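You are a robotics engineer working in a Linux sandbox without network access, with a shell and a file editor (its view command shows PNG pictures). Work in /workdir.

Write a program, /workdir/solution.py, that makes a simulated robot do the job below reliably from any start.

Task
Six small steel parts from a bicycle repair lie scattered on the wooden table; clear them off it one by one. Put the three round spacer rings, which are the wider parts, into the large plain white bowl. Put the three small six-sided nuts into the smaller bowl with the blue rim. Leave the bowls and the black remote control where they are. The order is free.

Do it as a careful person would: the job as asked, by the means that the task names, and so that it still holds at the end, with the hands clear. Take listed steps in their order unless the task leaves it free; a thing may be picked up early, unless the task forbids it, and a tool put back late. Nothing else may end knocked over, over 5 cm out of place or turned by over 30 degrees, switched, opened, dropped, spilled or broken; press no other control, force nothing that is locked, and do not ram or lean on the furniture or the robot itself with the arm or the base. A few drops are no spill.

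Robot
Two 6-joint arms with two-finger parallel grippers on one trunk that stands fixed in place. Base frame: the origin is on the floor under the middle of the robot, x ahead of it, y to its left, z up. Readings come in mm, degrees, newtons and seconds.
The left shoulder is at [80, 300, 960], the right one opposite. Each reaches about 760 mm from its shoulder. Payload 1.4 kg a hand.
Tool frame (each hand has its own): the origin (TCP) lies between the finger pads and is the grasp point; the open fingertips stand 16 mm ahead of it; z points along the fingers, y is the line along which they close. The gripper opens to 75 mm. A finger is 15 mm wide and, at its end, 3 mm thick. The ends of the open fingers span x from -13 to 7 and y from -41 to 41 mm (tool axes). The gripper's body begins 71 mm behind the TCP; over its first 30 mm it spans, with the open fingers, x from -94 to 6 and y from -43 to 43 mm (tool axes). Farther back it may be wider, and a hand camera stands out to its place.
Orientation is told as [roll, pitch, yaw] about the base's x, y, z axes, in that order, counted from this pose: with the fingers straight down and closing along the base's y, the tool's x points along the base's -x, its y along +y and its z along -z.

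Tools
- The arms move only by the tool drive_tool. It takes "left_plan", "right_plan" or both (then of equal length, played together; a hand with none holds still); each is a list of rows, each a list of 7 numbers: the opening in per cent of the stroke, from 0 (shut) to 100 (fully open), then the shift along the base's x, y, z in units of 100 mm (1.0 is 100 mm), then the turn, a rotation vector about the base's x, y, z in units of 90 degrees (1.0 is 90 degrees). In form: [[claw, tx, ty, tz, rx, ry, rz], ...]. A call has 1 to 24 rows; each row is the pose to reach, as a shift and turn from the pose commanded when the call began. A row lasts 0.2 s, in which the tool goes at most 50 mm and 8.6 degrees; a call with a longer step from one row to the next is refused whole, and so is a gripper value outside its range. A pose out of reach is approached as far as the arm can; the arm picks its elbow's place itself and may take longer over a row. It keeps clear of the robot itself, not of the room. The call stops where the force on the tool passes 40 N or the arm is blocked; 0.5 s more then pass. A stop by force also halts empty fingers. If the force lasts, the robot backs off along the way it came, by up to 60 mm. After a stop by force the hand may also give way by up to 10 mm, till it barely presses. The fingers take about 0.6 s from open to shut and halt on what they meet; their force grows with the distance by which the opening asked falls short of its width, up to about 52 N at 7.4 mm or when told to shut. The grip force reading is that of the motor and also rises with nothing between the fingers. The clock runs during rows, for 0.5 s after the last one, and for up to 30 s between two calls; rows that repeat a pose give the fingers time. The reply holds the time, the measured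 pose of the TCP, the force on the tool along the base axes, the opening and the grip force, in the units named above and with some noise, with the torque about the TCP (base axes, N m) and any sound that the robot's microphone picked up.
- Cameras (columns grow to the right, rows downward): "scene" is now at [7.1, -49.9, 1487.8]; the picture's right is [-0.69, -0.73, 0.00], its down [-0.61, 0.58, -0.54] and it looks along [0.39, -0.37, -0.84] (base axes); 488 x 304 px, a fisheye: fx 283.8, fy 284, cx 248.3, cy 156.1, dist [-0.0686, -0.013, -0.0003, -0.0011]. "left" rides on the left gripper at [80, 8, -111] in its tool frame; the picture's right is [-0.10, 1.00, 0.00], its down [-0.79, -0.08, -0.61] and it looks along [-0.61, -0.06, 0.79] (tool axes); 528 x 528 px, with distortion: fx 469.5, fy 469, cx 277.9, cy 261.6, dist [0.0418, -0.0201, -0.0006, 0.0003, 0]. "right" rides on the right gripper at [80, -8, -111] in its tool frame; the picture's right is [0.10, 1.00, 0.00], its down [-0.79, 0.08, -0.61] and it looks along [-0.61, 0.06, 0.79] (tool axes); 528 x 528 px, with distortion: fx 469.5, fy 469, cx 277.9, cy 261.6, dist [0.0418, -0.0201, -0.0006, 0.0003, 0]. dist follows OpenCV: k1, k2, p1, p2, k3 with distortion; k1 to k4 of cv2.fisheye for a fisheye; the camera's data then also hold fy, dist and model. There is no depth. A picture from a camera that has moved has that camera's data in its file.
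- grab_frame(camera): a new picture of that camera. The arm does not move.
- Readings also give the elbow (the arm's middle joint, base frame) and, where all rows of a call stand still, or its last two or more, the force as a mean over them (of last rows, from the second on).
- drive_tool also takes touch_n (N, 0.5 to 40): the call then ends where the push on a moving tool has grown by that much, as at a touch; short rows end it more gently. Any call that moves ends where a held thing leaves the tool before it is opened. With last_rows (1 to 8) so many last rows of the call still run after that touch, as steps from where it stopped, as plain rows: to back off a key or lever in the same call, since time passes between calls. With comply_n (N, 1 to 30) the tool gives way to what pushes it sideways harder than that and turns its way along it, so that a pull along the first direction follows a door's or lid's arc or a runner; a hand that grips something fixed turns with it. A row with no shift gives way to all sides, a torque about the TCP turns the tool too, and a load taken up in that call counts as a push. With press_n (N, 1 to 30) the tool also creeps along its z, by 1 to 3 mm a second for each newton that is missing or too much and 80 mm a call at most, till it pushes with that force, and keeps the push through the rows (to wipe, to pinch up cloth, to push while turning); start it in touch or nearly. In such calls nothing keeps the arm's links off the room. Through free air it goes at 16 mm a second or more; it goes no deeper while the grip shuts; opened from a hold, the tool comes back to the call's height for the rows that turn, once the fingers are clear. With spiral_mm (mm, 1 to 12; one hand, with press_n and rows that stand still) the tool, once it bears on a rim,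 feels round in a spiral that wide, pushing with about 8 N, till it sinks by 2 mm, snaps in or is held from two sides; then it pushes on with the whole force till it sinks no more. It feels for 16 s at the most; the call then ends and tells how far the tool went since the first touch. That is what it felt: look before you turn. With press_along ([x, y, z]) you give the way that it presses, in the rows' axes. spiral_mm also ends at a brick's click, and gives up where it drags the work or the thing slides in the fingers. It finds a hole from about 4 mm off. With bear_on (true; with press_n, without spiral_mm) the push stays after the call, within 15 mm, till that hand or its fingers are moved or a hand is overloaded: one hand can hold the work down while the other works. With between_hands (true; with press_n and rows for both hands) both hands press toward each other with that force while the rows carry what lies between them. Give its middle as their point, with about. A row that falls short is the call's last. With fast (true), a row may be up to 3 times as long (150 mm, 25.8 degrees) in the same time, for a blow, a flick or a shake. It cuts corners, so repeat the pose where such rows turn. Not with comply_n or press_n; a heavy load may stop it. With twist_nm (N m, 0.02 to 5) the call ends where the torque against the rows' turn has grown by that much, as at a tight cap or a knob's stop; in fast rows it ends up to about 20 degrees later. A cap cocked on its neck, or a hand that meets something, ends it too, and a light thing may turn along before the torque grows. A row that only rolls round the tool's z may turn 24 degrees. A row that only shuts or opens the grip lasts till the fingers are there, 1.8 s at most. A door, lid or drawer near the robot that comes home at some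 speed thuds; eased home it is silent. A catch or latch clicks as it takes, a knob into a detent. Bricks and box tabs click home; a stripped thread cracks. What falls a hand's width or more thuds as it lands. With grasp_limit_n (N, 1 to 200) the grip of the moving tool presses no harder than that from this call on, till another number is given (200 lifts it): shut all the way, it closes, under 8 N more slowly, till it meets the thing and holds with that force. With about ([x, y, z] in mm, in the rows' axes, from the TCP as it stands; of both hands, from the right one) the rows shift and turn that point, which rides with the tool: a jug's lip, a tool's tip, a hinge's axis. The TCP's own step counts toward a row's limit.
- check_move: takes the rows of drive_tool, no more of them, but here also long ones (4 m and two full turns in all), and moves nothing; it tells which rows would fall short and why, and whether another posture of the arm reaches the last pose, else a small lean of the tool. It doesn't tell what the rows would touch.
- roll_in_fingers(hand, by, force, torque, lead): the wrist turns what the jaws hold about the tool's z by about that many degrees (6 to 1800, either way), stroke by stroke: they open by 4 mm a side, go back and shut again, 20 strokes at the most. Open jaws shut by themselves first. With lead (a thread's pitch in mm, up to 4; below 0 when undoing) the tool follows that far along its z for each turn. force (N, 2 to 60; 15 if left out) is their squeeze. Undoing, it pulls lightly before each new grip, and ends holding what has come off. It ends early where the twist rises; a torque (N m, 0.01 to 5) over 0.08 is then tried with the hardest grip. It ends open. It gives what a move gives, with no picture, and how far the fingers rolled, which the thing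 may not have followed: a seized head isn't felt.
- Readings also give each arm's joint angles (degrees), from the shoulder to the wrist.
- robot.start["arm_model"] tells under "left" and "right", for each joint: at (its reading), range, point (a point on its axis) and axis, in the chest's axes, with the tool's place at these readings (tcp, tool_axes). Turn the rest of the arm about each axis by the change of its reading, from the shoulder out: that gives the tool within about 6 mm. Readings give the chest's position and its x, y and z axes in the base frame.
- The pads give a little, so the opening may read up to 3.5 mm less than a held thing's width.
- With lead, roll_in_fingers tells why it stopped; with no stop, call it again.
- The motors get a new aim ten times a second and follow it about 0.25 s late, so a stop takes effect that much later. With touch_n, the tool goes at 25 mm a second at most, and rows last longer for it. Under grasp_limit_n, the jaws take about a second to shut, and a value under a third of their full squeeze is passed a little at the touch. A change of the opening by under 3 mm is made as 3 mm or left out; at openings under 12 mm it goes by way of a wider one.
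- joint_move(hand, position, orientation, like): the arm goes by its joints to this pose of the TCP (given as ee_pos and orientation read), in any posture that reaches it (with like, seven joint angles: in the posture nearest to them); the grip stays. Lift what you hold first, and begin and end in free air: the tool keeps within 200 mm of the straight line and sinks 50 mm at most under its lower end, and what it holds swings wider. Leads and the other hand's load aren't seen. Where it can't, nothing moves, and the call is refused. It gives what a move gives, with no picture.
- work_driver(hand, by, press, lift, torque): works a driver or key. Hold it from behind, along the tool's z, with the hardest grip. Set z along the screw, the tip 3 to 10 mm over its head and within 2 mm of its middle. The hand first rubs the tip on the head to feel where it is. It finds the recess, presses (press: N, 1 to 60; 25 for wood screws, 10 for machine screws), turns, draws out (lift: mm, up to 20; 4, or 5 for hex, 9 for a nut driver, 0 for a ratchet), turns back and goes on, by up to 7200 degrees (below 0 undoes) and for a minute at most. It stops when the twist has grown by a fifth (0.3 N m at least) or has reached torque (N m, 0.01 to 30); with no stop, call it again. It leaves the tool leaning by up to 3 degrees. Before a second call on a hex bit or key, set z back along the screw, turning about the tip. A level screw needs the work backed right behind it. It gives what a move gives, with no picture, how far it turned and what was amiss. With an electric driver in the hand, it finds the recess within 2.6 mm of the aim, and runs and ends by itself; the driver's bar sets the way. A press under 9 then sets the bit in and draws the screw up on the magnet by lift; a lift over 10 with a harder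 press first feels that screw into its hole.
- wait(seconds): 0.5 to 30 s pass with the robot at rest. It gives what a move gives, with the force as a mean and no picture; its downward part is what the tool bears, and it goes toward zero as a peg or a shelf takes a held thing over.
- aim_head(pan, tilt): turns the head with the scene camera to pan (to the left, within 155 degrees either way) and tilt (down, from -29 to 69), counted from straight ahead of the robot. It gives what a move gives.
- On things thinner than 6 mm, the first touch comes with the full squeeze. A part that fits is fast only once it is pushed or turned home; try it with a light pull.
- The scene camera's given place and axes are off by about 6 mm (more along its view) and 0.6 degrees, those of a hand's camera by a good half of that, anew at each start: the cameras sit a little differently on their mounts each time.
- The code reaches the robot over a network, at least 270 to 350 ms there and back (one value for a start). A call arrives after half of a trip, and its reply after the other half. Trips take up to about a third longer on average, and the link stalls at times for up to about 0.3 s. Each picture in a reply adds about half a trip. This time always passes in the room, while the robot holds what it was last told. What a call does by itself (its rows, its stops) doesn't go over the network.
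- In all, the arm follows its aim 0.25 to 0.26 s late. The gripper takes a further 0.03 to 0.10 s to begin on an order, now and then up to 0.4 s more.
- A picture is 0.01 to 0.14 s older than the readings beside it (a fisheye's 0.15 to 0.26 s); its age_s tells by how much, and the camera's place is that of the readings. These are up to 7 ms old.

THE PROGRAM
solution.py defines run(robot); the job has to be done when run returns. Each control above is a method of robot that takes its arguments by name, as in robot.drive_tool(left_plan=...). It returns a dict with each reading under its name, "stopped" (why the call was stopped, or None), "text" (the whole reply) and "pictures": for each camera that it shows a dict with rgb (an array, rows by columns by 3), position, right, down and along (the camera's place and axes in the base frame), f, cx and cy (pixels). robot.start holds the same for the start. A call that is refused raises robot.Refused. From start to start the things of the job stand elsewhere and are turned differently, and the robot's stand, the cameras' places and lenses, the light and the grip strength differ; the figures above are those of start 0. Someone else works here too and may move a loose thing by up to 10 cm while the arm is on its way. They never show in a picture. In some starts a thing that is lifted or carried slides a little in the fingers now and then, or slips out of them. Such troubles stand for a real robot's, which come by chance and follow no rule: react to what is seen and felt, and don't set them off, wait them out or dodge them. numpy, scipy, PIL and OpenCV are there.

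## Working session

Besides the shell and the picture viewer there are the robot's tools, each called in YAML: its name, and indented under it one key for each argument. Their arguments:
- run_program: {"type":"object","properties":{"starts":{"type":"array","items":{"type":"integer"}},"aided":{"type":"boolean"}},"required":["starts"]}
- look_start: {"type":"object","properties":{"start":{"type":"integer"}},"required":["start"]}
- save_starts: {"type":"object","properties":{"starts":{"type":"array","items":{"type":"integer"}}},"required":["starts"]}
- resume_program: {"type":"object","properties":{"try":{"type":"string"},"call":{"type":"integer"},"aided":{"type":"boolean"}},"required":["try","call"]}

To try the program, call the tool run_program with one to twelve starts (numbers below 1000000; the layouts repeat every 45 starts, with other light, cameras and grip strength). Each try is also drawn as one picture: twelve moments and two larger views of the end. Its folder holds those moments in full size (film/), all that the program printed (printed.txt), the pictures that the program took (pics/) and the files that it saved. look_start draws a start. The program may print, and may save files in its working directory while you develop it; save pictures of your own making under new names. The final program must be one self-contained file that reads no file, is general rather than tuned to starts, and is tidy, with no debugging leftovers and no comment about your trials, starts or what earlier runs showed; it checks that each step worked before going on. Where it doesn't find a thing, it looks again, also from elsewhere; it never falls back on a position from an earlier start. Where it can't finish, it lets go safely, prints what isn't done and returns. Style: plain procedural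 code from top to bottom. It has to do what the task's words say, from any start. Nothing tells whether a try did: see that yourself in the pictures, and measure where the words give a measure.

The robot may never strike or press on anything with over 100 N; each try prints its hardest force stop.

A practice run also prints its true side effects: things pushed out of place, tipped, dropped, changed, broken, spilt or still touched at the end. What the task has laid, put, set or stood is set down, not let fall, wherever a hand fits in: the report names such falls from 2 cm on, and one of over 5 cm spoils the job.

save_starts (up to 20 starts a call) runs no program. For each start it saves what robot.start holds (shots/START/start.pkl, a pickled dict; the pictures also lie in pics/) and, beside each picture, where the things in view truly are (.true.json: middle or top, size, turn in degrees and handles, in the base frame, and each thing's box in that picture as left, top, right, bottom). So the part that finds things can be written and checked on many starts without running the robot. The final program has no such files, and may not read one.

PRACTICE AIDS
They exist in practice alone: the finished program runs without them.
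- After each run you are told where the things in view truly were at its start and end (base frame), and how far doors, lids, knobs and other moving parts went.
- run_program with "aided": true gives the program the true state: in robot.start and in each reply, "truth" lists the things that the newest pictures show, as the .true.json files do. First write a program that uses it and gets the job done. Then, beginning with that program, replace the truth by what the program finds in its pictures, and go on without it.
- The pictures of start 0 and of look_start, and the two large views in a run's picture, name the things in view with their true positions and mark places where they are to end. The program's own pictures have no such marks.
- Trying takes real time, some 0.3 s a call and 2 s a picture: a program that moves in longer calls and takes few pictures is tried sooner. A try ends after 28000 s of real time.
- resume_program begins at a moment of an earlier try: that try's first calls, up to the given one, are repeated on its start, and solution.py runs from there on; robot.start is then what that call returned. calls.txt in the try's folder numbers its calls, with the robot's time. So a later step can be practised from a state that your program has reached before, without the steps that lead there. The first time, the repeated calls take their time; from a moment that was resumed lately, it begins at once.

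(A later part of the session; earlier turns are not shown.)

View /workdir/view/show.png

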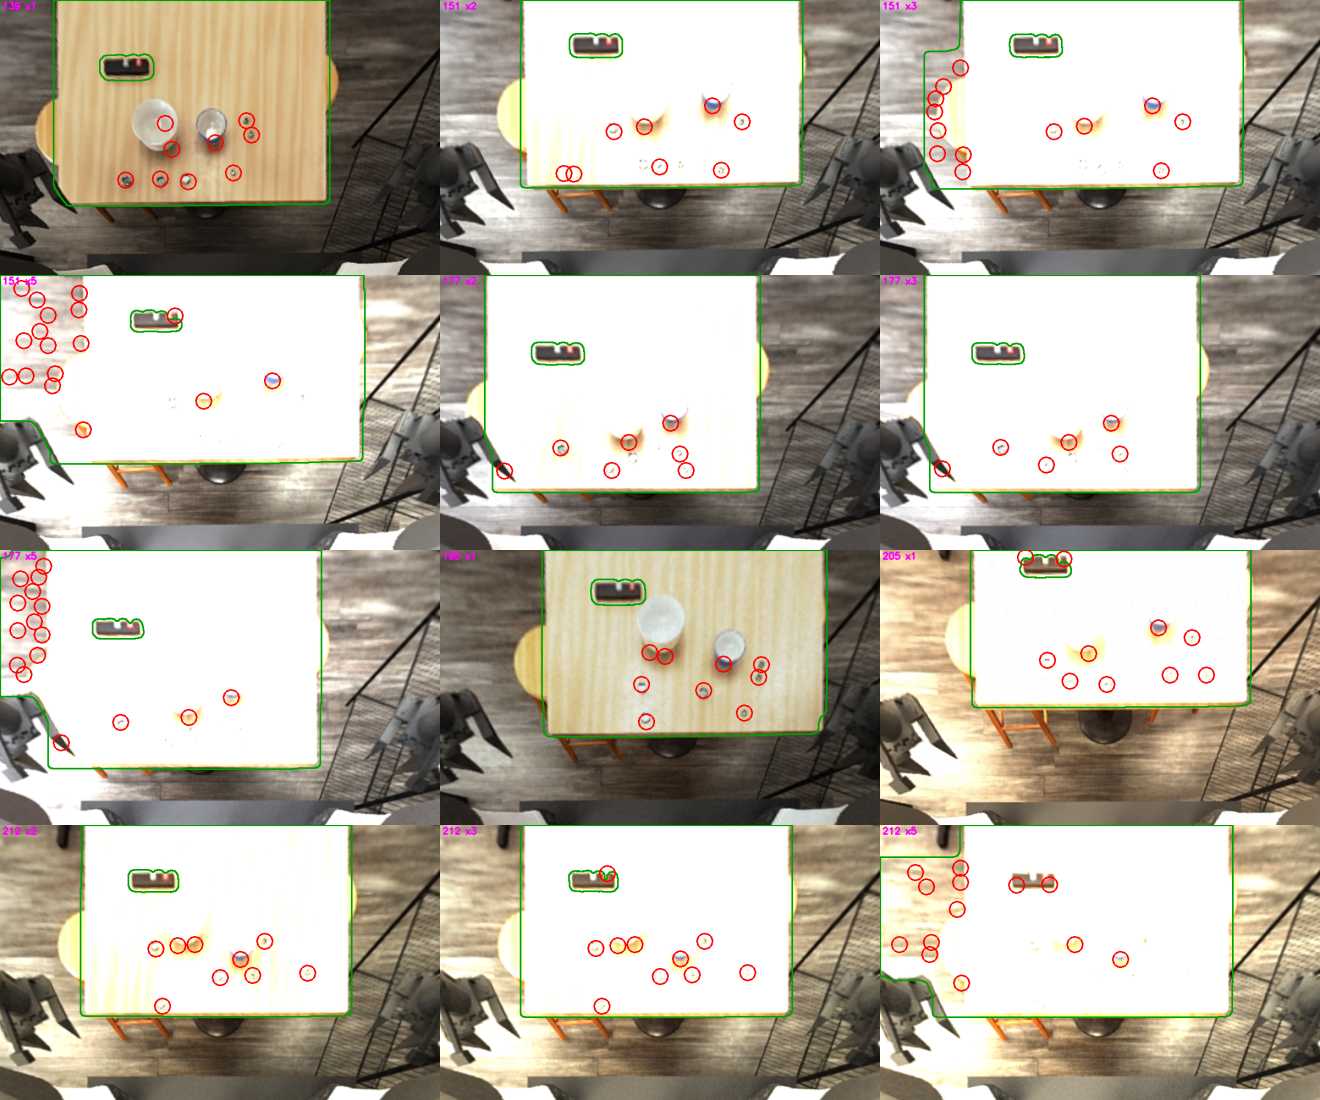

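run_program:
  starts: [205,195,183,199,212,162,318,333,340,357]

```text
start 205: the program ran to its end; ended at 763 s after 439 calls; force stops 0; side effects: stem spacer was let fall 4 cm into its place; stem spacer was let fall 3 cm into its place; axle nut was let fall 3 cm into its place; picture: runs/021_start205/film.png
truly, at the start (base frame, mm): stem spacer middle [678.0, 195.0, 765.0], turned -106.0 degrees; cereal bowl middle [765.0, 69.0, 796.0], turned -8.0 degrees; stem spacer middle [629.0, 119.0, 765.0], turned -62.0 degrees; stem spacer middle [590.0, -22.0, 765.0], turned 13.0 degrees; axle nut middle [763.0, -321.0, 764.0], turned 146.0 degrees; prep bowl middle [815.0, -202.0, 786.0], turned -54.0 degrees; axle nut middle [635.0, -244.0, 764.0], turned 63.0 degrees
truly, at the end (base frame, mm): cereal bowl middle [762.0, 68.0, 796.0], turned -13.0 degrees; stem spacer middle [782.0, 66.0, 772.0], turned -68.0 degrees; stem spacer middle [777.0, 56.0, 782.0], turned 50.0 degrees; prep bowl middle [815.0, -203.0, 786.0], turned -54.0 degrees
truly, parts that move: remote power button slides from 0 (shut) to 4 (open) mm: -0 at the start, -0 to -0 on the way, -0 at the end; remote channel button slides from 0 (shut) to 4 (open) mm: -0 at the start, -0 to -0 on the way, -0 at the end
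The rings are in the white bowl.
Not done: of the nuts, 2 still lie on the table and 0 could not be found.

start 195: the program ran to its end; ended at 435 s after 228 calls; force stops 0; side effects: stem spacer was let fall 3 cm into its place; stem spacer was let fall 3 cm into its place; stem spacer was let fall 3 cm into its place; picture: runs/021_start195/film.png
truly, at the start (base frame, mm): stem spacer middle [574.0, 57.0, 765.0], turned 169.0 degrees; cereal bowl middle [741.0, -11.0, 796.0], turned -36.0 degrees; stem spacer middle [470.0, 46.0, 765.0], turned -169.0 degrees; stem spacer middle [553.0, -158.0, 765.0], turned -80.0 degrees; axle nut middle [652.0, -363.0, 764.0], turned -47.0 degrees; prep bowl middle [673.0, -236.0, 786.0], turned -41.0 degrees; axle nut middle [483.0, -302.0, 764.0], turned -97.0 degrees; axle nut middle [607.0, -354.0, 764.0], turned 3.0 degrees
truly, at the end (base frame, mm): cereal bowl middle [739.0, -11.0, 796.0], turned -33.0 degrees; stem spacer middle [744.0, 13.0, 778.0], turned -6.0 degrees; axle nut middle [669.0, -237.0, 779.0], turned -25.0 degrees; prep bowl middle [673.0, -236.0, 786.0], turned -41.0 degrees
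truly, parts that move: remote channel button slides from 0 (shut) to 4 (open) mm: -0 at the start, -0 to -0 on the way, -0 at the end; remote power button slides from 0 (shut) to 4 (open) mm: -0 at the start, -0 to -0 on the way, -0 at the end
The rings are in the white bowl.
The nuts are in the blue bowl.

start 183: the program ran to its end; ended at 424 s after 215 calls; force stops 0; side effects: axle nut was let fall 3 cm into its place; axle nut was let fall 2 cm into its place; picture: runs/021_start183/film.png
truly, at the start (base frame, mm): stem spacer middle [565.0, 102.0, 765.0], turned 127.0 degrees; cereal bowl middle [695.0, 36.0, 796.0], turned -88.0 degrees; stem spacer middle [495.0, -48.0, 765.0], turned 144.0 degrees; stem spacer middle [509.0, -105.0, 765.0], turned 95.0 degrees; prep bowl middle [809.0, -145.0, 786.0], turned -139.0 degrees; axle nut middle [632.0, -203.0, 764.0], turned 144.0 degrees; axle nut middle [504.0, -292.0, 764.0], turned 115.0 degrees
truly, at the end (base frame, mm): stem spacer middle [679.0, 57.0, 782.0], turned 129.0 degrees; cereal bowl middle [694.0, 36.0, 796.0], turned -88.0 degrees; stem spacer middle [705.0, 20.0, 772.0], turned 143.0 degrees; prep bowl middle [807.0, -146.0, 786.0], turned -142.0 degrees
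truly, parts that move: remote power button slides from 0 (shut) to 4 (open) mm: -0 at the start, -0 to -0 on the way, -0 at the end; remote channel button slides from 0 (shut) to 4 (open) mm: -0 at the start, -0 to -0 on the way, -0 at the end
The rings are in the white bowl.
The nuts are in the blue bowl.

start 199: the program ran to its end; ended at 416 s after 219 calls; force stops 0; side effects: axle nut was let fall 2 cm into its place; picture: runs/021_start199/film.png
truly, at the start (base frame, mm): stem spacer middle [573.0, 269.0, 765.0], turned 20.0 degrees; cereal bowl middle [542.0, 125.0, 796.0], turned 175.0 degrees; stem spacer middle [488.0, 238.0, 765.0], turned 30.0 degrees; stem spacer middle [544.0, -52.0, 765.0], turned 124.0 degrees; axle nut middle [548.0, -246.0, 764.0], turned 83.0 degrees; prep bowl middle [772.0, -75.0, 786.0], turned -77.0 degrees; axle nut middle [495.0, -114.0, 764.0], turned -71.0 degrees; axle nut middle [608.0, -280.0, 764.0], turned -20.0 degrees
truly, at the end (base frame, mm): stem spacer middle [528.0, 111.0, 772.0], turned 3.0 degrees; cereal bowl middle [542.0, 125.0, 796.0], turned 175.0 degrees; stem spacer middle [558.0, 126.0, 772.0], turned 70.0 degrees; stem spacer middle [534.0, 146.0, 775.0], turned 162.0 degrees; prep bowl middle [768.0, -76.0, 786.0], turned -68.0 degrees; axle nut middle [771.0, -78.0, 779.0], turned 37.0 degrees
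truly, parts that move: remote power button slides from 0 (shut) to 4 (open) mm: -0 at the start, -0 to -0 on the way, -0 at the end; remote channel button slides from 0 (shut) to 4 (open) mm: -0 at the start, -0 to -0 on the way, -0 at the end
The rings are in the white bowl.
The nuts are in the blue bowl.

start 212: the program ran to its end; ended at 493 s after 256 calls; force stops 0; side effects: none; picture: runs/021_start212/film.png
truly, at the start (base frame, mm): stem spacer middle [666.0, 246.0, 765.0], turned -48.0 degrees; cereal bowl middle [719.0, 128.0, 796.0], turned 91.0 degrees; stem spacer middle [452.0, 224.0, 765.0], turned 119.0 degrees; stem spacer middle [554.0, 10.0, 765.0], turned 122.0 degrees; axle nut middle [683.0, -159.0, 764.0], turned -10.0 degrees; prep bowl middle [641.0, -70.0, 786.0], turned 180.0 degrees; axle nut middle [552.0, -116.0, 764.0], turned 161.0 degrees
truly, at the end (base frame, mm): stem spacer middle [738.0, 126.0, 782.0], turned -47.0 degrees; cereal bowl middle [719.0, 127.0, 796.0], turned 91.0 degrees; axle nut middle [639.0, -52.0, 775.0], turned -12.0 degrees; prep bowl middle [640.0, -70.0, 786.0], turned -178.0 degrees; axle nut middle [630.0, -77.0, 777.0], turned 133.0 degrees; axle nut middle [652.0, -66.0, 771.0], turned 62.0 degrees
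truly, parts that move: remote power button slides from 0 (shut) to 4 (open) mm: -0 at the start, -0 to -0 on the way, -0 at the end; remote channel button slides from 0 (shut) to 4 (open) mm: -0 at the start, -0 to -0 on the way, -0 at the end
The rings are in the white bowl.
The nuts are in the blue bowl.

start 162: the program ran to its end; ended at 455 s after 242 calls; force stops 0; side effects: none; picture: runs/021_start162/film.png
truly, at the start (base frame, mm): stem spacer middle [294.0, 187.0, 765.0], turned -30.0 degrees; cereal bowl middle [506.0, -18.0, 796.0], turned 96.0 degrees; stem spacer middle [343.0, 31.0, 765.0], turned 79.0 degrees; stem spacer middle [379.0, -101.0, 765.0], turned 86.0 degrees; axle nut middle [388.0, -230.0, 764.0], turned 125.0 degrees; prep bowl middle [510.0, -208.0, 786.0], turned 127.0 degrees; axle nut middle [295.0, -135.0, 764.0], turned 126.0 degrees; axle nut middle [264.0, -278.0, 764.0], turned -31.0 degrees
truly, at the end (base frame, mm): stem spacer middle [518.0, -19.0, 772.0], turned -35.0 degrees; cereal bowl middle [506.0, -18.0, 796.0], turned 96.0 degrees; stem spacer middle [488.0, -7.0, 772.0], turned 82.0 degrees; stem spacer middle [489.0, -35.0, 778.0], turned 102.0 degrees; axle nut middle [499.0, -215.0, 775.0], turned 112.0 degrees; prep bowl middle [510.0, -208.0, 786.0], turned 127.0 degrees; axle nut middle [500.0, -198.0, 771.0], turned 108.0 degrees; axle nut middle [521.0, -208.0, 771.0], turned -26.0 degrees
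truly, parts that move: remote power button slides from 0 (shut) to 4 (open) mm: -0 at the start, -0 to -0 on the way, -0 at the end; remote channel button slides from 0 (shut) to 4 (open) mm: -0 at the start, -0 to -0 on the way, -0 at the end
The rings are in the white bowl.
The nuts are in the blue bowl.

start 318: the program ran to its end; ended at 447 s after 230 calls; force stops 2, the hardest at 40 N; side effects: axle nut was let fall 3 cm into its place; picture: runs/021_start318/film.png
truly, at the start (base frame, mm): stem spacer middle [565.0, 102.0, 765.0], turned 127.0 degrees; cereal bowl middle [695.0, 36.0, 796.0], turned -88.0 degrees; stem spacer middle [495.0, -48.0, 765.0], turned 144.0 degrees; stem spacer middle [509.0, -105.0, 765.0], turned 95.0 degrees; prep bowl middle [809.0, -145.0, 786.0], turned -139.0 degrees; axle nut middle [632.0, -203.0, 764.0], turned 144.0 degrees; axle nut middle [504.0, -292.0, 764.0], turned 115.0 degrees
truly, at the end (base frame, mm): stem spacer middle [697.0, 38.0, 792.0], turned 135.0 degrees; cereal bowl middle [694.0, 37.0, 796.0], turned -89.0 degrees; prep bowl middle [806.0, -146.0, 786.0], turned -144.0 degrees
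truly, parts that move: remote channel button slides from 0 (shut) to 4 (open) mm: -0 at the start, -0 to -0 on the way, -0 at the end; remote power button slides from 0 (shut) to 4 (open) mm: -0 at the start, -0 to -0 on the way, -0 at the end
The rings are in the white bowl.
The nuts are in the blue bowl.

start 333: the program ran to its end; ended at 925 s after 521 calls; force stops 0; side effects: axle nut was let fall 3 cm into its place; picture: runs/021_start333/film.png
truly, at the start (base frame, mm): stem spacer middle [600.0, 357.0, 765.0], turned 136.0 degrees; cereal bowl middle [710.0, 217.0, 796.0], turned 93.0 degrees; stem spacer middle [498.0, 221.0, 765.0], turned -111.0 degrees; stem spacer middle [486.0, 127.0, 765.0], turned 125.0 degrees; axle nut middle [643.0, -53.0, 764.0], turned -12.0 degrees; prep bowl middle [768.0, 11.0, 786.0], turned 119.0 degrees; axle nut middle [498.0, 63.0, 764.0], turned -179.0 degrees; axle nut middle [543.0, -130.0, 764.0], turned 35.0 degrees
truly, at the end (base frame, mm): stem spacer middle [600.0, 357.0, 765.0], turned 136.0 degrees; cereal bowl middle [710.0, 217.0, 796.0], turned 93.0 degrees; stem spacer middle [727.0, 214.0, 772.0], turned 156.0 degrees; axle nut middle [643.0, -53.0, 764.0], turned -12.0 degrees; prep bowl middle [768.0, 11.0, 786.0], turned 119.0 degrees; axle nut middle [556.0, -135.0, 764.0], turned 20.0 degrees; bay table middle [840.0, 131.0, 380.0], turned 180.0 degrees
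truly, parts that move: remote channel button slides from 0 (shut) to 4 (open) mm: -0 at the start, -0 to -0 on the way, -0 at the end; remote power button slides from 0 (shut) to 4 (open) mm: -0 at the start, -0 to -0 on the way, -0 at the end
Traceback (most recent call last):
  File "solution.py", line 1144, in run
    try: _run(p)
         ~~~~^^^
  File "solution.py", line 1100, in run
    if not deliver(world, next_part(world)):
           ~~~~~~~^^^^^^^^^^^^^^^^^^^^^^^^^
  File "solution.py", line 1053, in deliver
    grasp = look_at(world, [arm], part.place) and part.present and pick(world, arm, part)
                                                                   ~~~~^^^^^^^^^^^^^^^^^^
  File "solution.py", line 1160, in pick
    g = _pick(world, arm, part)
  File "solution.py", line 958, in pick
    settle(world, arm, goal - [0, 0, 1.5], grasp.axes, 1.8)
    ~~~~~~^^^^^^^^^^^^^^^^^^^^^^^^^^^^^^^^^^^^^^^^^^^^^^^^^
  File "solution.py", line 1166, in settle
    m = _settle(world, arm, place, axes, tolerance)
  File "solution.py", line 670, in settle
    if not drive(world, arm, [np.where(np.abs(missing) > 0.05, goal + np.sign(missing) * lead, arm.command)]):
           ~~~~~^^^^^^^^^^^^^^^^^^^^^^^^^^^^^^^^^^^^^^^^^^^^^^^^^^^^^^^^^^^^^^^^^^^^^^^^^^^^^^^^^^^^^^^^^^^^^
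  File "solution.py", line 633, in drive
    if drive_rows(world, arm, np.column_stack([np.interp(steps, marks, angles) for angles in path.T])):
       ~~~~~~~~~~^^^^^^^^^^^^^^^^^^^^^^^^^^^^^^^^^^^^^^^^^^^^^^^^^^^^^^^^^^^^^^^^^^^^^^^^^^^^^^^^^^^^^
  File "solution.py", line 620, in drive_rows
    return move(world, arm, joints[-1], world.robot.drive_tool, grasp_limit_n=GRIP_FORCE,
  File "solution.py", line 606, in move
    reply = control(**arguments)
  File "solution.py", line 1121, in call
    if len(s.log) > 520: raise RuntimeError('too many calls')
                         ^^^^^^^^^^^^^^^^^^^^^^^^^^^^^^^^^^^^
RuntimeError: too many calls

start 340: the program ran to its end; ended at 722 s after 381 calls; force stops 0; side effects: stem spacer was let fall 4 cm into its place; stem spacer was let fall 4 cm into its place; axle nut was let fall 3 cm into its place; picture: runs/021_start340/film.png
truly, at the start (base frame, mm): stem spacer middle [678.0, 195.0, 765.0], turned -106.0 degrees; cereal bowl middle [765.0, 69.0, 796.0], turned -8.0 degrees; stem spacer middle [629.0, 119.0, 765.0], turned -62.0 degrees; stem spacer middle [590.0, -22.0, 765.0], turned 13.0 degrees; axle nut middle [763.0, -321.0, 764.0], turned 146.0 degrees; prep bowl middle [815.0, -202.0, 786.0], turned -54.0 degrees; axle nut middle [635.0, -244.0, 764.0], turned 63.0 degrees
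truly, at the end (base frame, mm): stem spacer middle [774.0, 48.0, 777.0], turned -127.0 degrees; cereal bowl middle [765.0, 69.0, 796.0], turned -8.0 degrees; stem spacer middle [785.0, 77.0, 772.0], turned 133.0 degrees; axle nut middle [819.0, -202.0, 785.0], turned 167.0 degrees; prep bowl middle [813.0, -202.0, 786.0], turned -51.0 degrees
truly, parts that move: remote power button slides from 0 (shut) to 4 (open) mm: -0 at the start, -0 to -0 on the way, -0 at the end; remote channel button slides from 0 (shut) to 4 (open) mm: -0 at the start, -0 to -0 on the way, -0 at the end
The rings are in the white bowl.
The nuts are in the blue bowl.

start 357: the program ran to its end; ended at 403 s after 214 calls; force stops 0; side effects: none; picture: runs/021_start357/film.png
truly, at the start (base frame, mm): stem spacer middle [457.0, 347.0, 765.0], turned 149.0 degrees; cereal bowl middle [545.0, 116.0, 796.0], turned -88.0 degrees; stem spacer middle [393.0, 177.0, 765.0], turned 152.0 degrees; stem spacer middle [428.0, 91.0, 765.0], turned 152.0 degrees; axle nut middle [448.0, -78.0, 764.0], turned -89.0 degrees; prep bowl middle [585.0, -54.0, 786.0], turned 178.0 degrees; axle nut middle [384.0, -100.0, 764.0], turned -78.0 degrees; axle nut middle [471.0, 0.0, 764.0], turned 146.0 degrees
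truly, at the end (base frame, mm): stem spacer middle [531.0, 100.0, 772.0], turned 121.0 degrees; cereal bowl middle [545.0, 116.0, 796.0], turned -88.0 degrees; stem spacer middle [560.0, 115.0, 772.0], turned 161.0 degrees; stem spacer middle [533.0, 132.0, 772.0], turned 108.0 degrees; axle nut middle [573.0, -47.0, 771.0], turned -112.0 degrees; prep bowl middle [585.0, -54.0, 786.0], turned 178.0 degrees; axle nut middle [594.0, -54.0, 771.0], turned -69.0 degrees; axle nut middle [577.0, -56.0, 779.0], turned 99.0 degrees
truly, parts that move: remote channel button slides from 0 (shut) to 4 (open) mm: -0 at the start, -0 to -0 on the way, -0 at the end; remote power button slides from 0 (shut) to 4 (open) mm: -0 at the start, -0 to -0 on the way, -0 at the end
The rings are in the white bowl.
The nuts are in the blue bowl.
```

```bash
cd /workdir; for s in 205 195 183 199 212 162 318 333 340 357; do echo "== $s: $(grep -cE 'pick.*FAILED' runs/021_start$s/notes.txt) failed picks"; grep -E "FAILED|STOPPED|REFUSED|SWEEP|NO ARM" runs/021_start$s/notes.txt | cut -c1-170; done
```

```text
== 205: 5 failed picks
 137 pick right nut 2 [ 761.7 -331.8] FAILED present True width 0.8 elbow 55.8
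 177 pick left ring 5 [591.3 -28.8] FAILED present True width 0.4 elbow 56.5
 219 pick left ring 8 [ 614.7 -109.7] FAILED present True width 0.8 elbow 51.4
 310 pick right nut 2 [ 763.5 -330.9] FAILED present True width 0.4 elbow 53.6
 379 pick right nut 2 [ 763.3 -330.3] FAILED present True width 0.0 elbow 73.1
 396 NO ARM nut 9 [ 984.  -207.6]
 410 NO ARM nut 9 [ 984.1 -207.3]
 424 NO ARM nut 9 [ 984.3 -207.1]
== 195: 0 failed picks
== 183: 0 failed picks
== 199: 0 failed picks
== 212: 1 failed picks
  45 pick right nut 8 [ 560.  -115.5] FAILED present False width 44.9 elbow 46.7
== 162: 1 failed picks
  21 REFUSED joint_move it found no way there; nothing moved
  78 pick right nut 7 [ 278.3 -135.4] FAILED present False width 45.5 elbow 130.5
== 318: 0 failed picks
  56 STOPPED drive_tool stopped in row 4 (right hand): the force on the tool passed its limit at 40 N (the readings are from after the stop); the commanded pose is now th
  57 STOPPED drive_tool stopped in row 4 (right hand): the force on the tool passed its limit at 40 N (the readings are from after the stop); the commanded pose is now th
== 333: 6 failed picks
 131 pick left nut 10 [ 548.6 -132.2] FAILED present True width 0.6 elbow 58.8
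 180 pick left nut 6 [650.3 -51. ] FAILED present True width 0.0 elbow 71.3
 203 NO ARM nut 11 [922.3 -46.8]
 317 pick left nut 15 [ 559.1 -131.9] FAILED present True width 0.0 elbow 61.1
 346 pick left ring 2 [493.  132.4] FAILED present False width 56.8 elbow 74.7
 399 pick left nut 17 [ 563.9 -131.1] FAILED present True width 0.4 elbow 59.5
 472 pick left nut 18 [656.6 -47.8] FAILED present True width 0.0 elbow 67.0
== 340: 3 failed picks
  58 release FAILED 47.4 head 7 tilt 66 [ 786.9 -213.4  814.8]
  64 BRING FAILED nut width 29.9 [ 592.4 -117.7  842.3]
  81 pick right nut 8 [ 600. -116.] FAILED present False width 47.7 elbow 50.0
 177 pick right nut 1 [ 757.9 -331.3] FAILED present True width 47.7 elbow 32.4
 311 pick right nut 1 [ 758.5 -334.3] FAILED present True width 47.7 elbow 48.9
== 357: 0 failed picks
```

```bash
cd /workdir; diff dev/src_016/70_job.py dev/src/70_job.py; diff dev/src_016/25_arm.py dev/src/25_arm.py; cat dev/t_miss.py dev/t_calls.py dev/t_show.py
```

```text
13,15c13,28
<     for arm in world.arms:
<         park(world, arm)
<     return read_overview(world, make_view(world.robot.grab_frame(camera="scene")["pictures"]["scene"]))
---
>     for tilt in (55, 45, 62):
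>         world.robot.aim_head(pan=0, tilt=tilt)
>         for arm in world.arms:
>             park(world, arm)
>         world.robot.wait(seconds=0.5)
>         view = make_view(world.robot.grab_frame(camera="scene")["pictures"]["scene"])
>         ground = map_table(world, view)
>         if ground.any():
>             return odd_spots(view, ground)
>     return []
> 
> 
> def grid_spots(world):
>     """A coarse grid over the table, as far as it is within reach."""
>     return [spot for spot in CELLS[30::60, 40::80].swapaxes(0, 1).reshape(-1, 2)
>             if is_table(world, spot) and min(reach_to(arm, spot) for arm in world.arms) < 720]
21,25c34,39
<     for spot in sorted(spots, key=lambda spot: reach_to(arm, spot)):
<         before = -1
<         while before < arm.views < FIRST_VIEWS:
<             before = arm.views
<             look_at(world, [arm], spot, **wishes[arm.views])
---
>     for group in (spots, grid_spots(world)):
>         for spot in sorted(group, key=lambda spot: reach_to(arm, spot)):
>             before = -1
>             while before < arm.views < FIRST_VIEWS:
>                 before = arm.views
>                 look_at(world, [arm], spot, **wishes[arm.views])
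43,45c57
<     spots += [spot for spot in CELLS[30::60, 40::80].swapaxes(0, 1).reshape(-1, 2) if is_table(world, spot)
<               and min(reach_to(arm, spot) for arm in world.arms) < 720]
<     for spot in spots:
---
>     for spot in spots + grid_spots(world):
70a83,94
> def grip_place_by_touch(arm, part, grasp_axes):
>     """The tool's place for a grip, with the fingertips down on the table, and how high they seem to hover.
> 
>     The table is that much higher than reckoned, so the part lies that much nearer along its line of sight.
>     """
>     place, axes = true_pose(arm, arm.joints)
>     camera = camera_pose(arm, place, axes, arm.errors)[0]
>     hover = max((place + axes @ TIP)[2] - TABLE, 0.0)
>     spot = part.place + (camera[:2] - part.place) * hover / (camera[2] - TABLE - HEIGHT[part.kind])
>     return grip_place(spot, grasp_axes) + [0, 0, hover], hover
> 
> 
83,85c107,110
<     glide(world, arm, [(grip_place(part.place, grasp.axes), grasp.axes)], 6, STRETCHED)
<     for slack, hover in ((2.0, 1.5), (2.5, 2.5), (4.0, 5.5)):
<         settle(world, arm, grip_place(part.place, grasp.axes) - [0, 0, 1.5], grasp.axes, 1.8)
---
>     goal = grip_place(part.place, grasp.axes)
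>     glide(world, arm, [(goal, grasp.axes)], 6, STRETCHED)
>     for slack in (2.0, 2.5, 3.0, 3.5):
>         settle(world, arm, goal - [0, 0, 1.5], grasp.axes, 1.8)
87,88c112,113
<         missing = grip_place(part.place, grasp.axes) - true_pose(arm, arm.joints)[0]
<         if not part.present:
---
>         goal, hover = grip_place_by_touch(arm, part, grasp.axes)
>         if not part.present or hover > 6:
90c115,116
<         if length(missing[:2]) < slack and -missing[2] < hover:
---
>         missing = length((goal - true_pose(arm, arm.joints)[0])[:2])
>         if missing < slack and hover < 2 * slack - 2.5:
92a119,121
>         if missing > 3:  # too far to slide on the table
>             glide(world, arm, [(goal + [0, 0, 14], grasp.axes)], 6, STRETCHED)
>             glide(world, arm, [(goal, grasp.axes)], 6, STRETCHED)
134,135c163,165
<     above = at_height(release.place[:2], true_pose(arm, arm.command)[0][2]), release.axes
<     glide(world, arm, [above, (release.place, release.axes)], 12, STRETCHED)
---
>     glide(world, arm, [(at_height(release.place[:2], true_pose(arm, arm.command)[0][2]), release.axes)])
>     above = true_pose(arm, arm.command)
>     glide(world, arm, [(release.place, release.axes)], 12, STRETCHED)
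209d238
<     robot.aim_head(pan=0, tilt=55)
18,19c18,20
< # the camera's shift and turn on its mount, and the whole arm's shift against the table.
< ERROR_SIZES = np.array([0.7, 1, 1, 2, 2, 2] + [0.6] * 3 + [3.5] * 3 + [0.4] * 3 + [6, 6, 2])
---
> # the camera's shift and turn on its mount, and the whole arm's shift and lean against the table.
> ERROR_SIZES = np.array([0.7, 1, 1, 2, 2, 2] + [0.6] * 3 + [3.5] * 3 + [0.4] * 3 + [6, 6, 2] + [0.7] * 2)
> LEAN_ABOUT = np.array([500.0, 0.0, TABLE])
74,75c75,77
<     place, *rest = chain(arm, bent)
<     return place + errors[..., 15:], *rest
---
>     place, axes, *rest = chain(arm, bent)
>     lean = turn(at_height(errors[..., 18:], 0.0))
>     return apply(lean, place - LEAN_ABOUT) + LEAN_ABOUT + errors[..., 15:18], lean @ axes, *rest
from lib import *
for name,st,L in logs(sys.argv[1]):
    arms={s:make_arm(st,i,s) for i,s in enumerate(('right','left'))}
    for i,c,p,e in frames(L,'hand'):
        s=e.get('state')
        if not s: continue
        a=arms[c]; a.errors=s['errors']; pl,ax=true_pose(a,s['joints']); tip=(pl+ax@TIP)[2]-TABLE
        if tip>8 or e['last'][c+'_width']<40: continue
        pad=pl+ax@PAD
        t=min((t for t in s['things'] if t[0] in PARTS and t[3]),key=lambda t:length(t[2]-pad[:2]),default=None)
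        if t is None: continue
        d=np.r_[t[2]-pad[:2],0]; fwd=np.cross(ax[:,1],[0,0,1])
        nxt=L[i+1]; shut=nxt['name']=='drive_tool' and nxt['k'][c+'_plan'][0][0]==0
        cp,cax=true_pose(a,s['command'])
        print(name[-3:],i+1,c,t[0],'fwd %.1f side %.1f tip %.1f cmdtip %.1f roll %.1f'%(d@fwd,d@ax[:,1],tip,(cp+cax@TIP)[2]-TABLE,np.degrees(ax[2,1])),'seen' if t[4] else 'UNSEEN', 'F',np.array(e['last'][c+'_ft_force']), 'SHUT %.1f'%nxt['r'][c+'_width'] if shut else '')
from lib import *
a,b=int(sys.argv[2]),int(sys.argv[3])
for name,st,L in logs(sys.argv[1]):
    for i in range(a,b+1):
        e=L[i-1]; r=e.get('r',{}); k=e['k']
        if e['name']=='grab_frame': print(i,'grab'); continue
        side=sys.argv[4]
        rows=np.array(k.get(side+'_plan',np.zeros((0,7))))
        print(i,e['name'][:5],len(rows),'to',(rows[-1,1:4]*100 if len(rows) else ''),'t %.1f'%r['clock'],'pos',np.array(r[side+'_ee_pos']),'J',np.array(r[side+'_joint angles'])[[0,1,3,4,5]],'F',np.array(r[side+'_ft_force']),'w',r[side+'_width'],(r.get('stopped') or '')[:17])
from lib import *
pat=sys.argv[1]; ids=[int(a) for a in sys.argv[2:]]
for name,st,L in logs(pat):
    ims=[]
    for i in ids:
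        e=L[i-1]
        for c,p in e['r']['pictures'].items():
            img=label(p['rgb'],'%d %s age %s'%(i,c,p.get('age_s')))
            print(i,c,np.array(e['last'].get(c+'_joint angles',0)),'state',e.get('state',{}).get('joints'), [(NAME.get(t['name'],t['name']),t.get('middle')) for t in e['r'].get('truth',[]) if t['name']!='bay table'])
            ims.append(img)
    sheet(ims,min(len(ims),4),'show.png',0.7 if len(ims)>2 else 1)
```

```bash
cd /workdir; sed -n 1,110p runs/021_start205/notes.txt | cut -c1-200; cd dev; python3 t_miss.py 021_start205
```

```text
   5 overview [[610.0, -26.0], [622.0, 108.0], [644.0, -388.0], [646.0, -258.0], [698.0, 190.0], [722.0, 40.0], [780.0, -336.0], [816.0, -212.0], [1066.0, 130.0], [1072.0, 270.0]]
   8 look right seen ['n0'] NEW n0 [ 658.3 -245.7]
  11 look right seen ['n0', 'n1'] NEW n1 [ 656.3 -366.4]
  14 look right seen ['n0', 'n1', 'n2'] NEW n2 [ 797.2 -303.4]
  18 look left seen ['r3', 'r4', 'r5'] NEW r3 [699.9 184.9] NEW r4 [643.9 108.9] NEW r5 [596.6 -32.6]
  21 look left seen ['r4', 'r5']
  24 look left seen ['r3', 'r4', 'r5']
  27 look left seen ['w6'] NEW w6 [760.5  50. ]
  31 look right seen ['n2']
  34 look right seen ['n2', 'b7'] NEW b7 [ 815.1 -202.3]
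  37 look right seen ['w6']
  41 look left seen ['n2', 'b7']
  45 look right seen ['n0', 'n1', 'n2']
  48 look right seen ['n1', 'n2']
  51 look right seen ['n1', 'n2']
  57 look right seen ['n1']
  64 look right seen ['n1']
  69 look right seen ['n1']
  70 pick right nut 1 [ 632.  -378.4] OK present True width 20.8 elbow 60.7 cost 11.8 open 46.0 head -28 tilt 30
  73 look right seen ['b7']
  78   settle missing [-0.9 -0.5  0.4] width 20.8
  80 release OK 45.1 head 7 tilt 68 [ 793.9 -210.7  812.1]
  84 look right seen ['n0', 'b7']
  87 look right seen ['n0', 'n2', 'b7']
  90 look right seen ['n0', 'n2']
  96 look right seen ['n0']
  97 pick right nut 0 [ 631.1 -253.4] OK present True width 20.4 elbow 47.8 cost 12.2 open 46.0 head 20 tilt 25
 100 look right seen ['b7']
 104   settle missing [0.7 0.9 2. ] width 20.4
 106 release OK 47.1 head 7 tilt 68 [ 794.1 -214.1  813.6]
 110 look right seen ['n2', 'b7']
 113 look right seen ['n2']
 116 look right seen []
 122 look right seen []
 129 look right seen []
 136 look right seen []
 137 pick right nut 2 [ 761.7 -331.8] FAILED present True width 0.8 elbow 55.8
 144 overview [[610.0, -26.0], [622.0, 108.0], [698.0, 190.0], [722.0, 40.0], [778.0, -336.0], [816.0, -214.0]]
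 147 look right seen ['w6']
 150 look right seen ['b7']
 154 look left seen ['w6', 'b7']
 157 look left seen ['r5']
 160 look left seen ['r5']
 163 look left seen []
 169 look left seen []
 176 look left seen []
 177 pick left ring 5 [591.3 -28.8] FAILED present True width 0.4 elbow 56.5
 184 overview [[622.0, 108.0], [636.0, -112.0], [698.0, 190.0], [722.0, 40.0], [778.0, -336.0], [816.0, -214.0]]
 187 look right seen ['w6', 'b7', 'r8'] NEW r8 [ 616.3 -110.7] GONE r5
 190 look right seen ['w6']
 193 look right seen ['b7']
 197 look left seen ['w6', 'b7']
 200 look left seen ['r8']
 203 look left seen []
 206 look left seen []
 212 look left seen []
 218 look left seen []
 219 pick left ring 8 [ 614.7 -109.7] FAILED present True width 0.8 elbow 51.4
 226 overview [[622.0, 108.0], [624.0, -114.0], [698.0, 190.0], [720.0, 42.0], [778.0, -336.0], [816.0, -214.0]]
 229 look right seen ['w6']
 232 look right seen ['b7']
 236 look left seen ['w6', 'b7']
 239 look left seen ['r3', 'r4', 'w6', 'r8']
 242 look left seen ['r4']
 245 look left seen ['r4']
 249 look left seen ['r4']
 250 pick left ring 4 [630.9 111.8] OK present True width 28.8 elbow 57.7 cost 11.5 open 58.0 head -18 tilt 35
 253 look left seen ['w6']
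 258   settle missing [-1.8  0.5  1.3] width 28.8
 260 release OK 55.1 head -19 tilt 68 [756.2  64.7 821.6]
 264 look left seen ['r3', 'w6']
 267 look left seen ['r3']
 270 look left seen ['r3']
 274 look left seen []
 275 pick left ring 3 [681.6 187.5] OK present True width 32.8 elbow 51.3 cost 14.0 open 58.0 head -10 tilt 40
 278 look left seen ['w6']
 284   settle missing [0.1 0.7 1.6] width 32.8
 286 release OK 54.8 head -19 tilt 68 [756.1  63.8 821.6]
 291 look right seen ['n2', 'b7']
 294 look right seen ['n2']
 297 look right seen []
 303 look right seen []
 309 look right seen []
 310 pick right nut 2 [ 763.5 -330.9] FAILED present True width 0.4 elbow 53.6
 317 overview [[640.0, -124.0], [720.0, 38.0], [778.0, -336.0], [782.0, 58.0], [816.0, -214.0]]
 320 look right seen ['w6']
 323 look right seen ['b7']
 327 look left seen ['w6', 'b7']
 330 look left seen ['r8']
 333 look left seen ['r8']
 336 look left seen []
 340 look left seen []
 341 pick left ring 8 [ 618.9 -112.3] OK present True width 28.8 elbow 34.0 cost 30.4 open 58.0 head -36 tilt 52
 344 look left seen ['w6']
 348   settle missing [ 0.1  0.2 -0.5] width 28.8
 350 release OK 52.9 head -19 tilt 68 [755.5  64.1 820.1]
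 355 look right seen ['n2', 'b7']
 358 look right seen ['n2']
 361 look right seen []
 367 look right seen []
 373 look right seen []
 378 look right seen []
 379 pick right nut 2 [ 763.3 -330.3] FAILED present True width 0.0 elbow 73.1
 386 overview [[720.0, 38.0], [778.0, -336.0], [786.0, 56.0], [816.0, -214.0]]
 389 look right seen ['w6']
 392 look right seen ['b7', 'n9'] NEW n9 [ 984. -208.]
 396 look left seen ['w6', 'b7']
 396 NO ARM nut 9 [ 984.  -207.6]
 400 overview [[720.0, 38.0], [780.0, -336.0], [786.0, 56.0], [816.0, -214.0]]
 403 look right seen ['w6']
205 57 right nut fwd -2.8 side -0.6 tip 0.3 cmdtip -18.4 roll -0.1 seen F [ 5.  -0.1  5.2] 
205 64 right nut fwd -0.2 side -1.2 tip 2.4 cmdtip -1.6 roll 0.2 seen F [-7.5  0.7  1.5] 
205 69 right nut fwd 4.4 side 0.1 tip 1.2 cmdtip -0.1 roll 0.0 seen F [ 2.8 -0.1  0.7] SHUT 20.8
205 96 right nut fwd -1.2 side -0.0 tip -0.3 cmdtip -10.8 roll 0.1 seen F [-2.  -1.2  2.4] SHUT 20.4
205 122 right nut fwd -2.5 side -0.7 tip 1.8 cmdtip -2.7 roll 0.0 UNSEEN F [ 9.3 -0.9 -1.2] 
205 129 right nut fwd 40.2 side 0.3 tip 0.8 cmdtip -10.0 roll -0.1 UNSEEN F [-3.2  0.1  1.4] 
205 136 right nut fwd 28.0 side 1.3 tip 0.9 cmdtip -11.7 roll 0.2 UNSEEN F [-7.8 -0.1  3.1] SHUT 0.8
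205 169 left ring fwd -2.2 side 0.6 tip 1.1 cmdtip -16.8 roll -0.1 UNSEEN F [-5.9  3.7  3.2] 
205 176 left ring fwd 1.6 side -0.4 tip 1.6 cmdtip -4.9 roll 0.1 UNSEEN F [ 1.5 -1.7  0.7] SHUT 0.4
205 212 left ring fwd -2.4 side 1.2 tip 1.5 cmdtip -18.4 roll -0.1 UNSEEN F [ 1.6 -0.1  2.4] 
205 218 left ring fwd 14.1 side -0.2 tip 1.4 cmdtip -10.9 roll -0.1 UNSEEN F [-5.3  3.8  1.7] SHUT 0.8
205 249 left ring fwd -0.4 side -1.1 tip -0.7 cmdtip -10.6 roll -0.2 seen F [-0.4  0.6  2. ] SHUT 28.8
205 274 left ring fwd -0.2 side -0.8 tip -0.8 cmdtip -11.9 roll -0.2 UNSEEN F [-3.3  1.1  2.5] SHUT 32.8
205 303 right nut fwd -0.6 side -1.3 tip 1.1 cmdtip -6.6 roll -0.1 UNSEEN F [-4.8 -0.3  0.9] 
205 309 right nut fwd 25.6 side -0.2 tip 0.8 cmdtip -8.9 roll 0.2 UNSEEN F [-5.8  0.   2.5] SHUT 0.4
205 340 left ring fwd 0.6 side 0.1 tip -1.1 cmdtip -10.1 roll 0.0 UNSEEN F [-5.1  2.6  2.3] SHUT 28.8
205 367 right nut fwd 0.1 side -0.6 tip 4.0 cmdtip 0.7 roll 0.0 UNSEEN F [ 4.3 -0.2 -1. ] 
205 373 right nut fwd 50.1 side 0.9 tip 2.2 cmdtip -5.8 roll -0.1 UNSEEN F [-2.6  0.1  1.4] 
205 378 right nut fwd 61.3 side 2.1 tip 2.7 cmdtip -4.9 roll -0.1 UNSEEN F [-4.8  0.   1.2] SHUT 0.0
```

```bash
cd /workdir; sed -n 1,90p runs/021_start333/notes.txt | cut -c1-200; cd dev; python3 t_miss.py 021_start333
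```

```text
   5 overview [[484.0, 116.0], [506.0, 64.0], [518.0, 224.0], [548.0, -132.0], [616.0, 358.0], [648.0, -56.0], [664.0, 198.0], [758.0, 10.0]]
   8 look right seen ['n0', 'n1'] NEW n0 [ 557.  -132.8] NEW n1 [662.7 -54. ]
  11 look right seen ['n0', 'n1']
  14 look right seen ['n0', 'n1']
  18 look left seen ['r2', 'n3', 'n4'] NEW r2 [496.5 114.6] NEW n3 [506.1  47.5] NEW n4 [ 545.4 -159.5] GONE n0
  21 look left seen ['r2', 'n3', 'r5', 'n6'] NEW r5 [513.6 213.6] NEW n6 [659.8 -80.9]
  24 look left seen ['r2', 'n3', 'n4', 'r5', 'n6']
  27 look left seen ['r7'] NEW r7 [605.8 349.4]
  30 look left seen ['w8'] NEW w8 [708.1 202.9]
  34 look right seen ['b9'] NEW b9 [780.2  12.6]
  37 look right seen ['w8']
  41 look left seen []
  44 look left seen ['r2', 'n3', 'n6', 'b9'] GONE n1
  47 look left seen ['n3', 'n4', 'n6']
  50 look left seen ['n3', 'n6']
  56 look left seen ['n3']
  63 look left seen ['n3']
  68 look left seen ['n3']
  69 pick left nut 3 [501.   58.5] OK present True width 21.1 elbow 57.2 cost 1.2 open 46.0 head -29 tilt 10
  72 look left seen ['b9']
  76   settle missing [-1.3 -0.3 -1.8] width 20.9
  78 release OK 51.4 head -22 tilt 68 [744.1  23.  816.6]
  82 look left seen ['n6'] GONE n4
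  86 overview [[484.0, 116.0], [518.0, 224.0], [548.0, -132.0], [616.0, 360.0], [648.0, -56.0], [664.0, 198.0], [758.0, 8.0]]
  89 look right seen ['n6', 'n10'] NEW n10 [ 546.9 -131.3]
  92 look right seen ['w8']
  95 look right seen ['b9']
  99 look left seen ['w8', 'b9']
 102 look left seen ['b9']
 105 look left seen ['n6', 'n10']
 108 look left seen ['n10']
 111 look left seen []
 117 look left seen []
 124 look left seen []
 130 look left seen []
 131 pick left nut 10 [ 548.6 -132.2] FAILED present True width 0.6 elbow 58.8
 138 overview [[484.0, 116.0], [518.0, 224.0], [552.0, -138.0], [616.0, 360.0], [648.0, -56.0], [664.0, 198.0], [760.0, 12.0]]
 141 look right seen ['w8']
 144 look right seen ['b9']
 148 look left seen ['w8', 'b9']
 151 look left seen []
 154 look left seen ['n6', 'b9'] GONE n10
 157 look left seen ['n6']
 160 look left seen []
 166 look left seen []
 173 look left seen []
 179 look left seen []
 180 pick left nut 6 [650.3 -51. ] FAILED present True width 0.0 elbow 71.3
 187 overview [[484.0, 116.0], [518.0, 224.0], [552.0, -138.0], [616.0, 358.0], [648.0, -56.0], [664.0, 198.0], [760.0, 12.0]]
 190 look right seen ['n6', 'b9']
 193 look right seen ['w8']
 196 look right seen ['b9']
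 200 look left seen ['w8', 'b9']
 203 look left seen ['n11'] NEW n11 [922.3 -46.8]
 203 NO ARM nut 11 [922.3 -46.8]
 207 overview [[484.0, 116.0], [518.0, 224.0], [550.0, -138.0], [616.0, 358.0], [648.0, -56.0], [664.0, 198.0], [760.0, 10.0]]
 210 look right seen ['n6', 'b9', 'n12'] NEW n12 [ 555.2 -133.3]
 213 look right seen ['w8']
 216 look right seen ['b9']
 220 look left seen ['w8', 'b9']
 223 look left seen []
 226 look left seen ['n6'] GONE n12
 230 overview [[484.0, 116.0], [518.0, 224.0], [552.0, -138.0], [616.0, 358.0], [648.0, -56.0], [664.0, 198.0], [758.0, 10.0]]
 233 look right seen ['n6', 'b9', 'n13'] NEW n13 [ 556.3 -133.1]
 236 look right seen ['w8']
 239 look right seen ['b9']
 243 look left seen ['w8', 'b9']
 246 look left seen ['b9']
 249 look left seen ['n6'] GONE n13
 253 overview [[484.0, 116.0], [518.0, 224.0], [552.0, -138.0], [616.0, 358.0], [648.0, -56.0], [664.0, 198.0], [758.0, 10.0]]
 256 look right seen ['n6', 'b9', 'n14'] NEW n14 [ 557.  -132.2]
 259 look right seen ['w8']
 262 look right seen ['b9']
 266 look left seen ['w8', 'b9']
 269 look left seen ['b9']
 272 look left seen ['n6'] GONE n14
 276 overview [[484.0, 116.0], [518.0, 224.0], [550.0, -138.0], [616.0, 358.0], [648.0, -56.0], [664.0, 198.0], [758.0, 10.0]]
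 279 look right seen ['n6', 'b9', 'n15'] NEW n15 [ 558.  -132.2]
 282 look right seen ['w8']
 285 look right seen ['b9']
 289 look left seen ['w8', 'b9']
 292 look left seen []
 295 look left seen ['n6', 'n15']
 298 look left seen ['n15']
 301 look left seen []
 307 look left seen []
 313 look left seen []
 316 look left seen []
 317 pick left nut 15 [ 559.1 -131.9] FAILED present True width 0.0 elbow 61.1
 324 overview [[484.0, 116.0], [518.0, 224.0], [554.0, -138.0], [616.0, 358.0], [648.0, -56.0], [664.0, 198.0], [760.0, 12.0]]
333 56 left nut fwd -2.0 side 1.7 tip 2.9 cmdtip -18.2 roll -0.3 seen F [-1.5  1.   6.7] 
333 63 left nut fwd 1.4 side 0.8 tip 3.4 cmdtip -6.1 roll 0.0 seen F [-2.   2.1  1.3] 
333 68 left nut fwd 1.4 side 0.3 tip 3.1 cmdtip -10.9 roll 0.1 seen F [ 3.7 -0.6  4.6] SHUT 21.1
333 117 left nut fwd -3.3 side -0.3 tip 2.8 cmdtip -19.6 roll -0.0 UNSEEN F [-2.5  1.5  4.2] 
333 124 left nut fwd 13.5 side 0.0 tip 3.2 cmdtip -7.6 roll 0.1 UNSEEN F [-1.9  2.   2.4] 
333 130 left nut fwd 17.2 side -0.0 tip 3.1 cmdtip -10.0 roll 0.0 UNSEEN F [-5.3  3.2  1.8] SHUT 0.6
333 166 left nut fwd -1.9 side -0.2 tip 1.8 cmdtip -16.0 roll -0.1 UNSEEN F [-0.2 -0.4  2. ] 
333 173 left nut fwd 27.0 side -2.0 tip 2.1 cmdtip -11.3 roll 0.1 UNSEEN F [-4.1  1.9  2.9] 
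333 179 left nut fwd 41.1 side -2.0 tip 2.3 cmdtip -8.1 roll 0.0 UNSEEN F [-0.8  0.6  2.1] SHUT 0.0
333 307 left nut fwd -3.1 side 0.1 tip 4.0 cmdtip 0.1 roll 0.2 UNSEEN F [ 6.1 -4.9 -1.3] 
333 313 left nut fwd 22.8 side -0.2 tip 3.2 cmdtip -4.3 roll -0.2 UNSEEN F [ 0.  -0.2  0.2] 
333 316 left nut fwd 19.8 side -0.1 tip 3.3 cmdtip -5.1 roll -0.1 UNSEEN F [-5.3  4.8  1.2] SHUT 0.0
333 387 left nut fwd -5.5 side -0.5 tip 3.8 cmdtip -3.9 roll 0.6 UNSEEN F [ 5.9 -4.5  0.1] 
333 393 left nut fwd 23.3 side -2.1 tip 3.1 cmdtip -4.8 roll 0.2 UNSEEN F [-5.4  3.3  1.5] 
333 398 left nut fwd 19.2 side -1.0 tip 3.4 cmdtip -6.7 roll 0.1 UNSEEN F [-2.5  2.3  2.9] SHUT 0.4
333 434 left ring fwd -1.3 side 1.3 tip 1.2 cmdtip -15.0 roll -0.3 seen F [-5.9  2.2  3.5] 
333 439 left ring fwd -0.5 side 0.1 tip 1.9 cmdtip -6.3 roll 0.1 seen F [ 1.8 -2.2  2.3] SHUT 32.9
333 465 left nut fwd -1.1 side 0.4 tip 2.3 cmdtip -0.0 roll 0.0 UNSEEN F [ 2.3 -2.1 -0.5] 
333 471 left nut fwd 33.1 side -2.3 tip 1.8 cmdtip -8.5 roll -0.0 UNSEEN F [ 1.  -1.2  1. ] SHUT 0.0
333 510 left nut fwd -2.9 side 1.0 tip 2.1 cmdtip -15.8 roll -0.2 UNSEEN F [-2.7  2.3  2.8] 
333 517 left nut fwd 16.2 side 1.0 tip 2.6 cmdtip -8.8 roll -0.0 UNSEEN F [-0.9  1.8  3. ] 
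```

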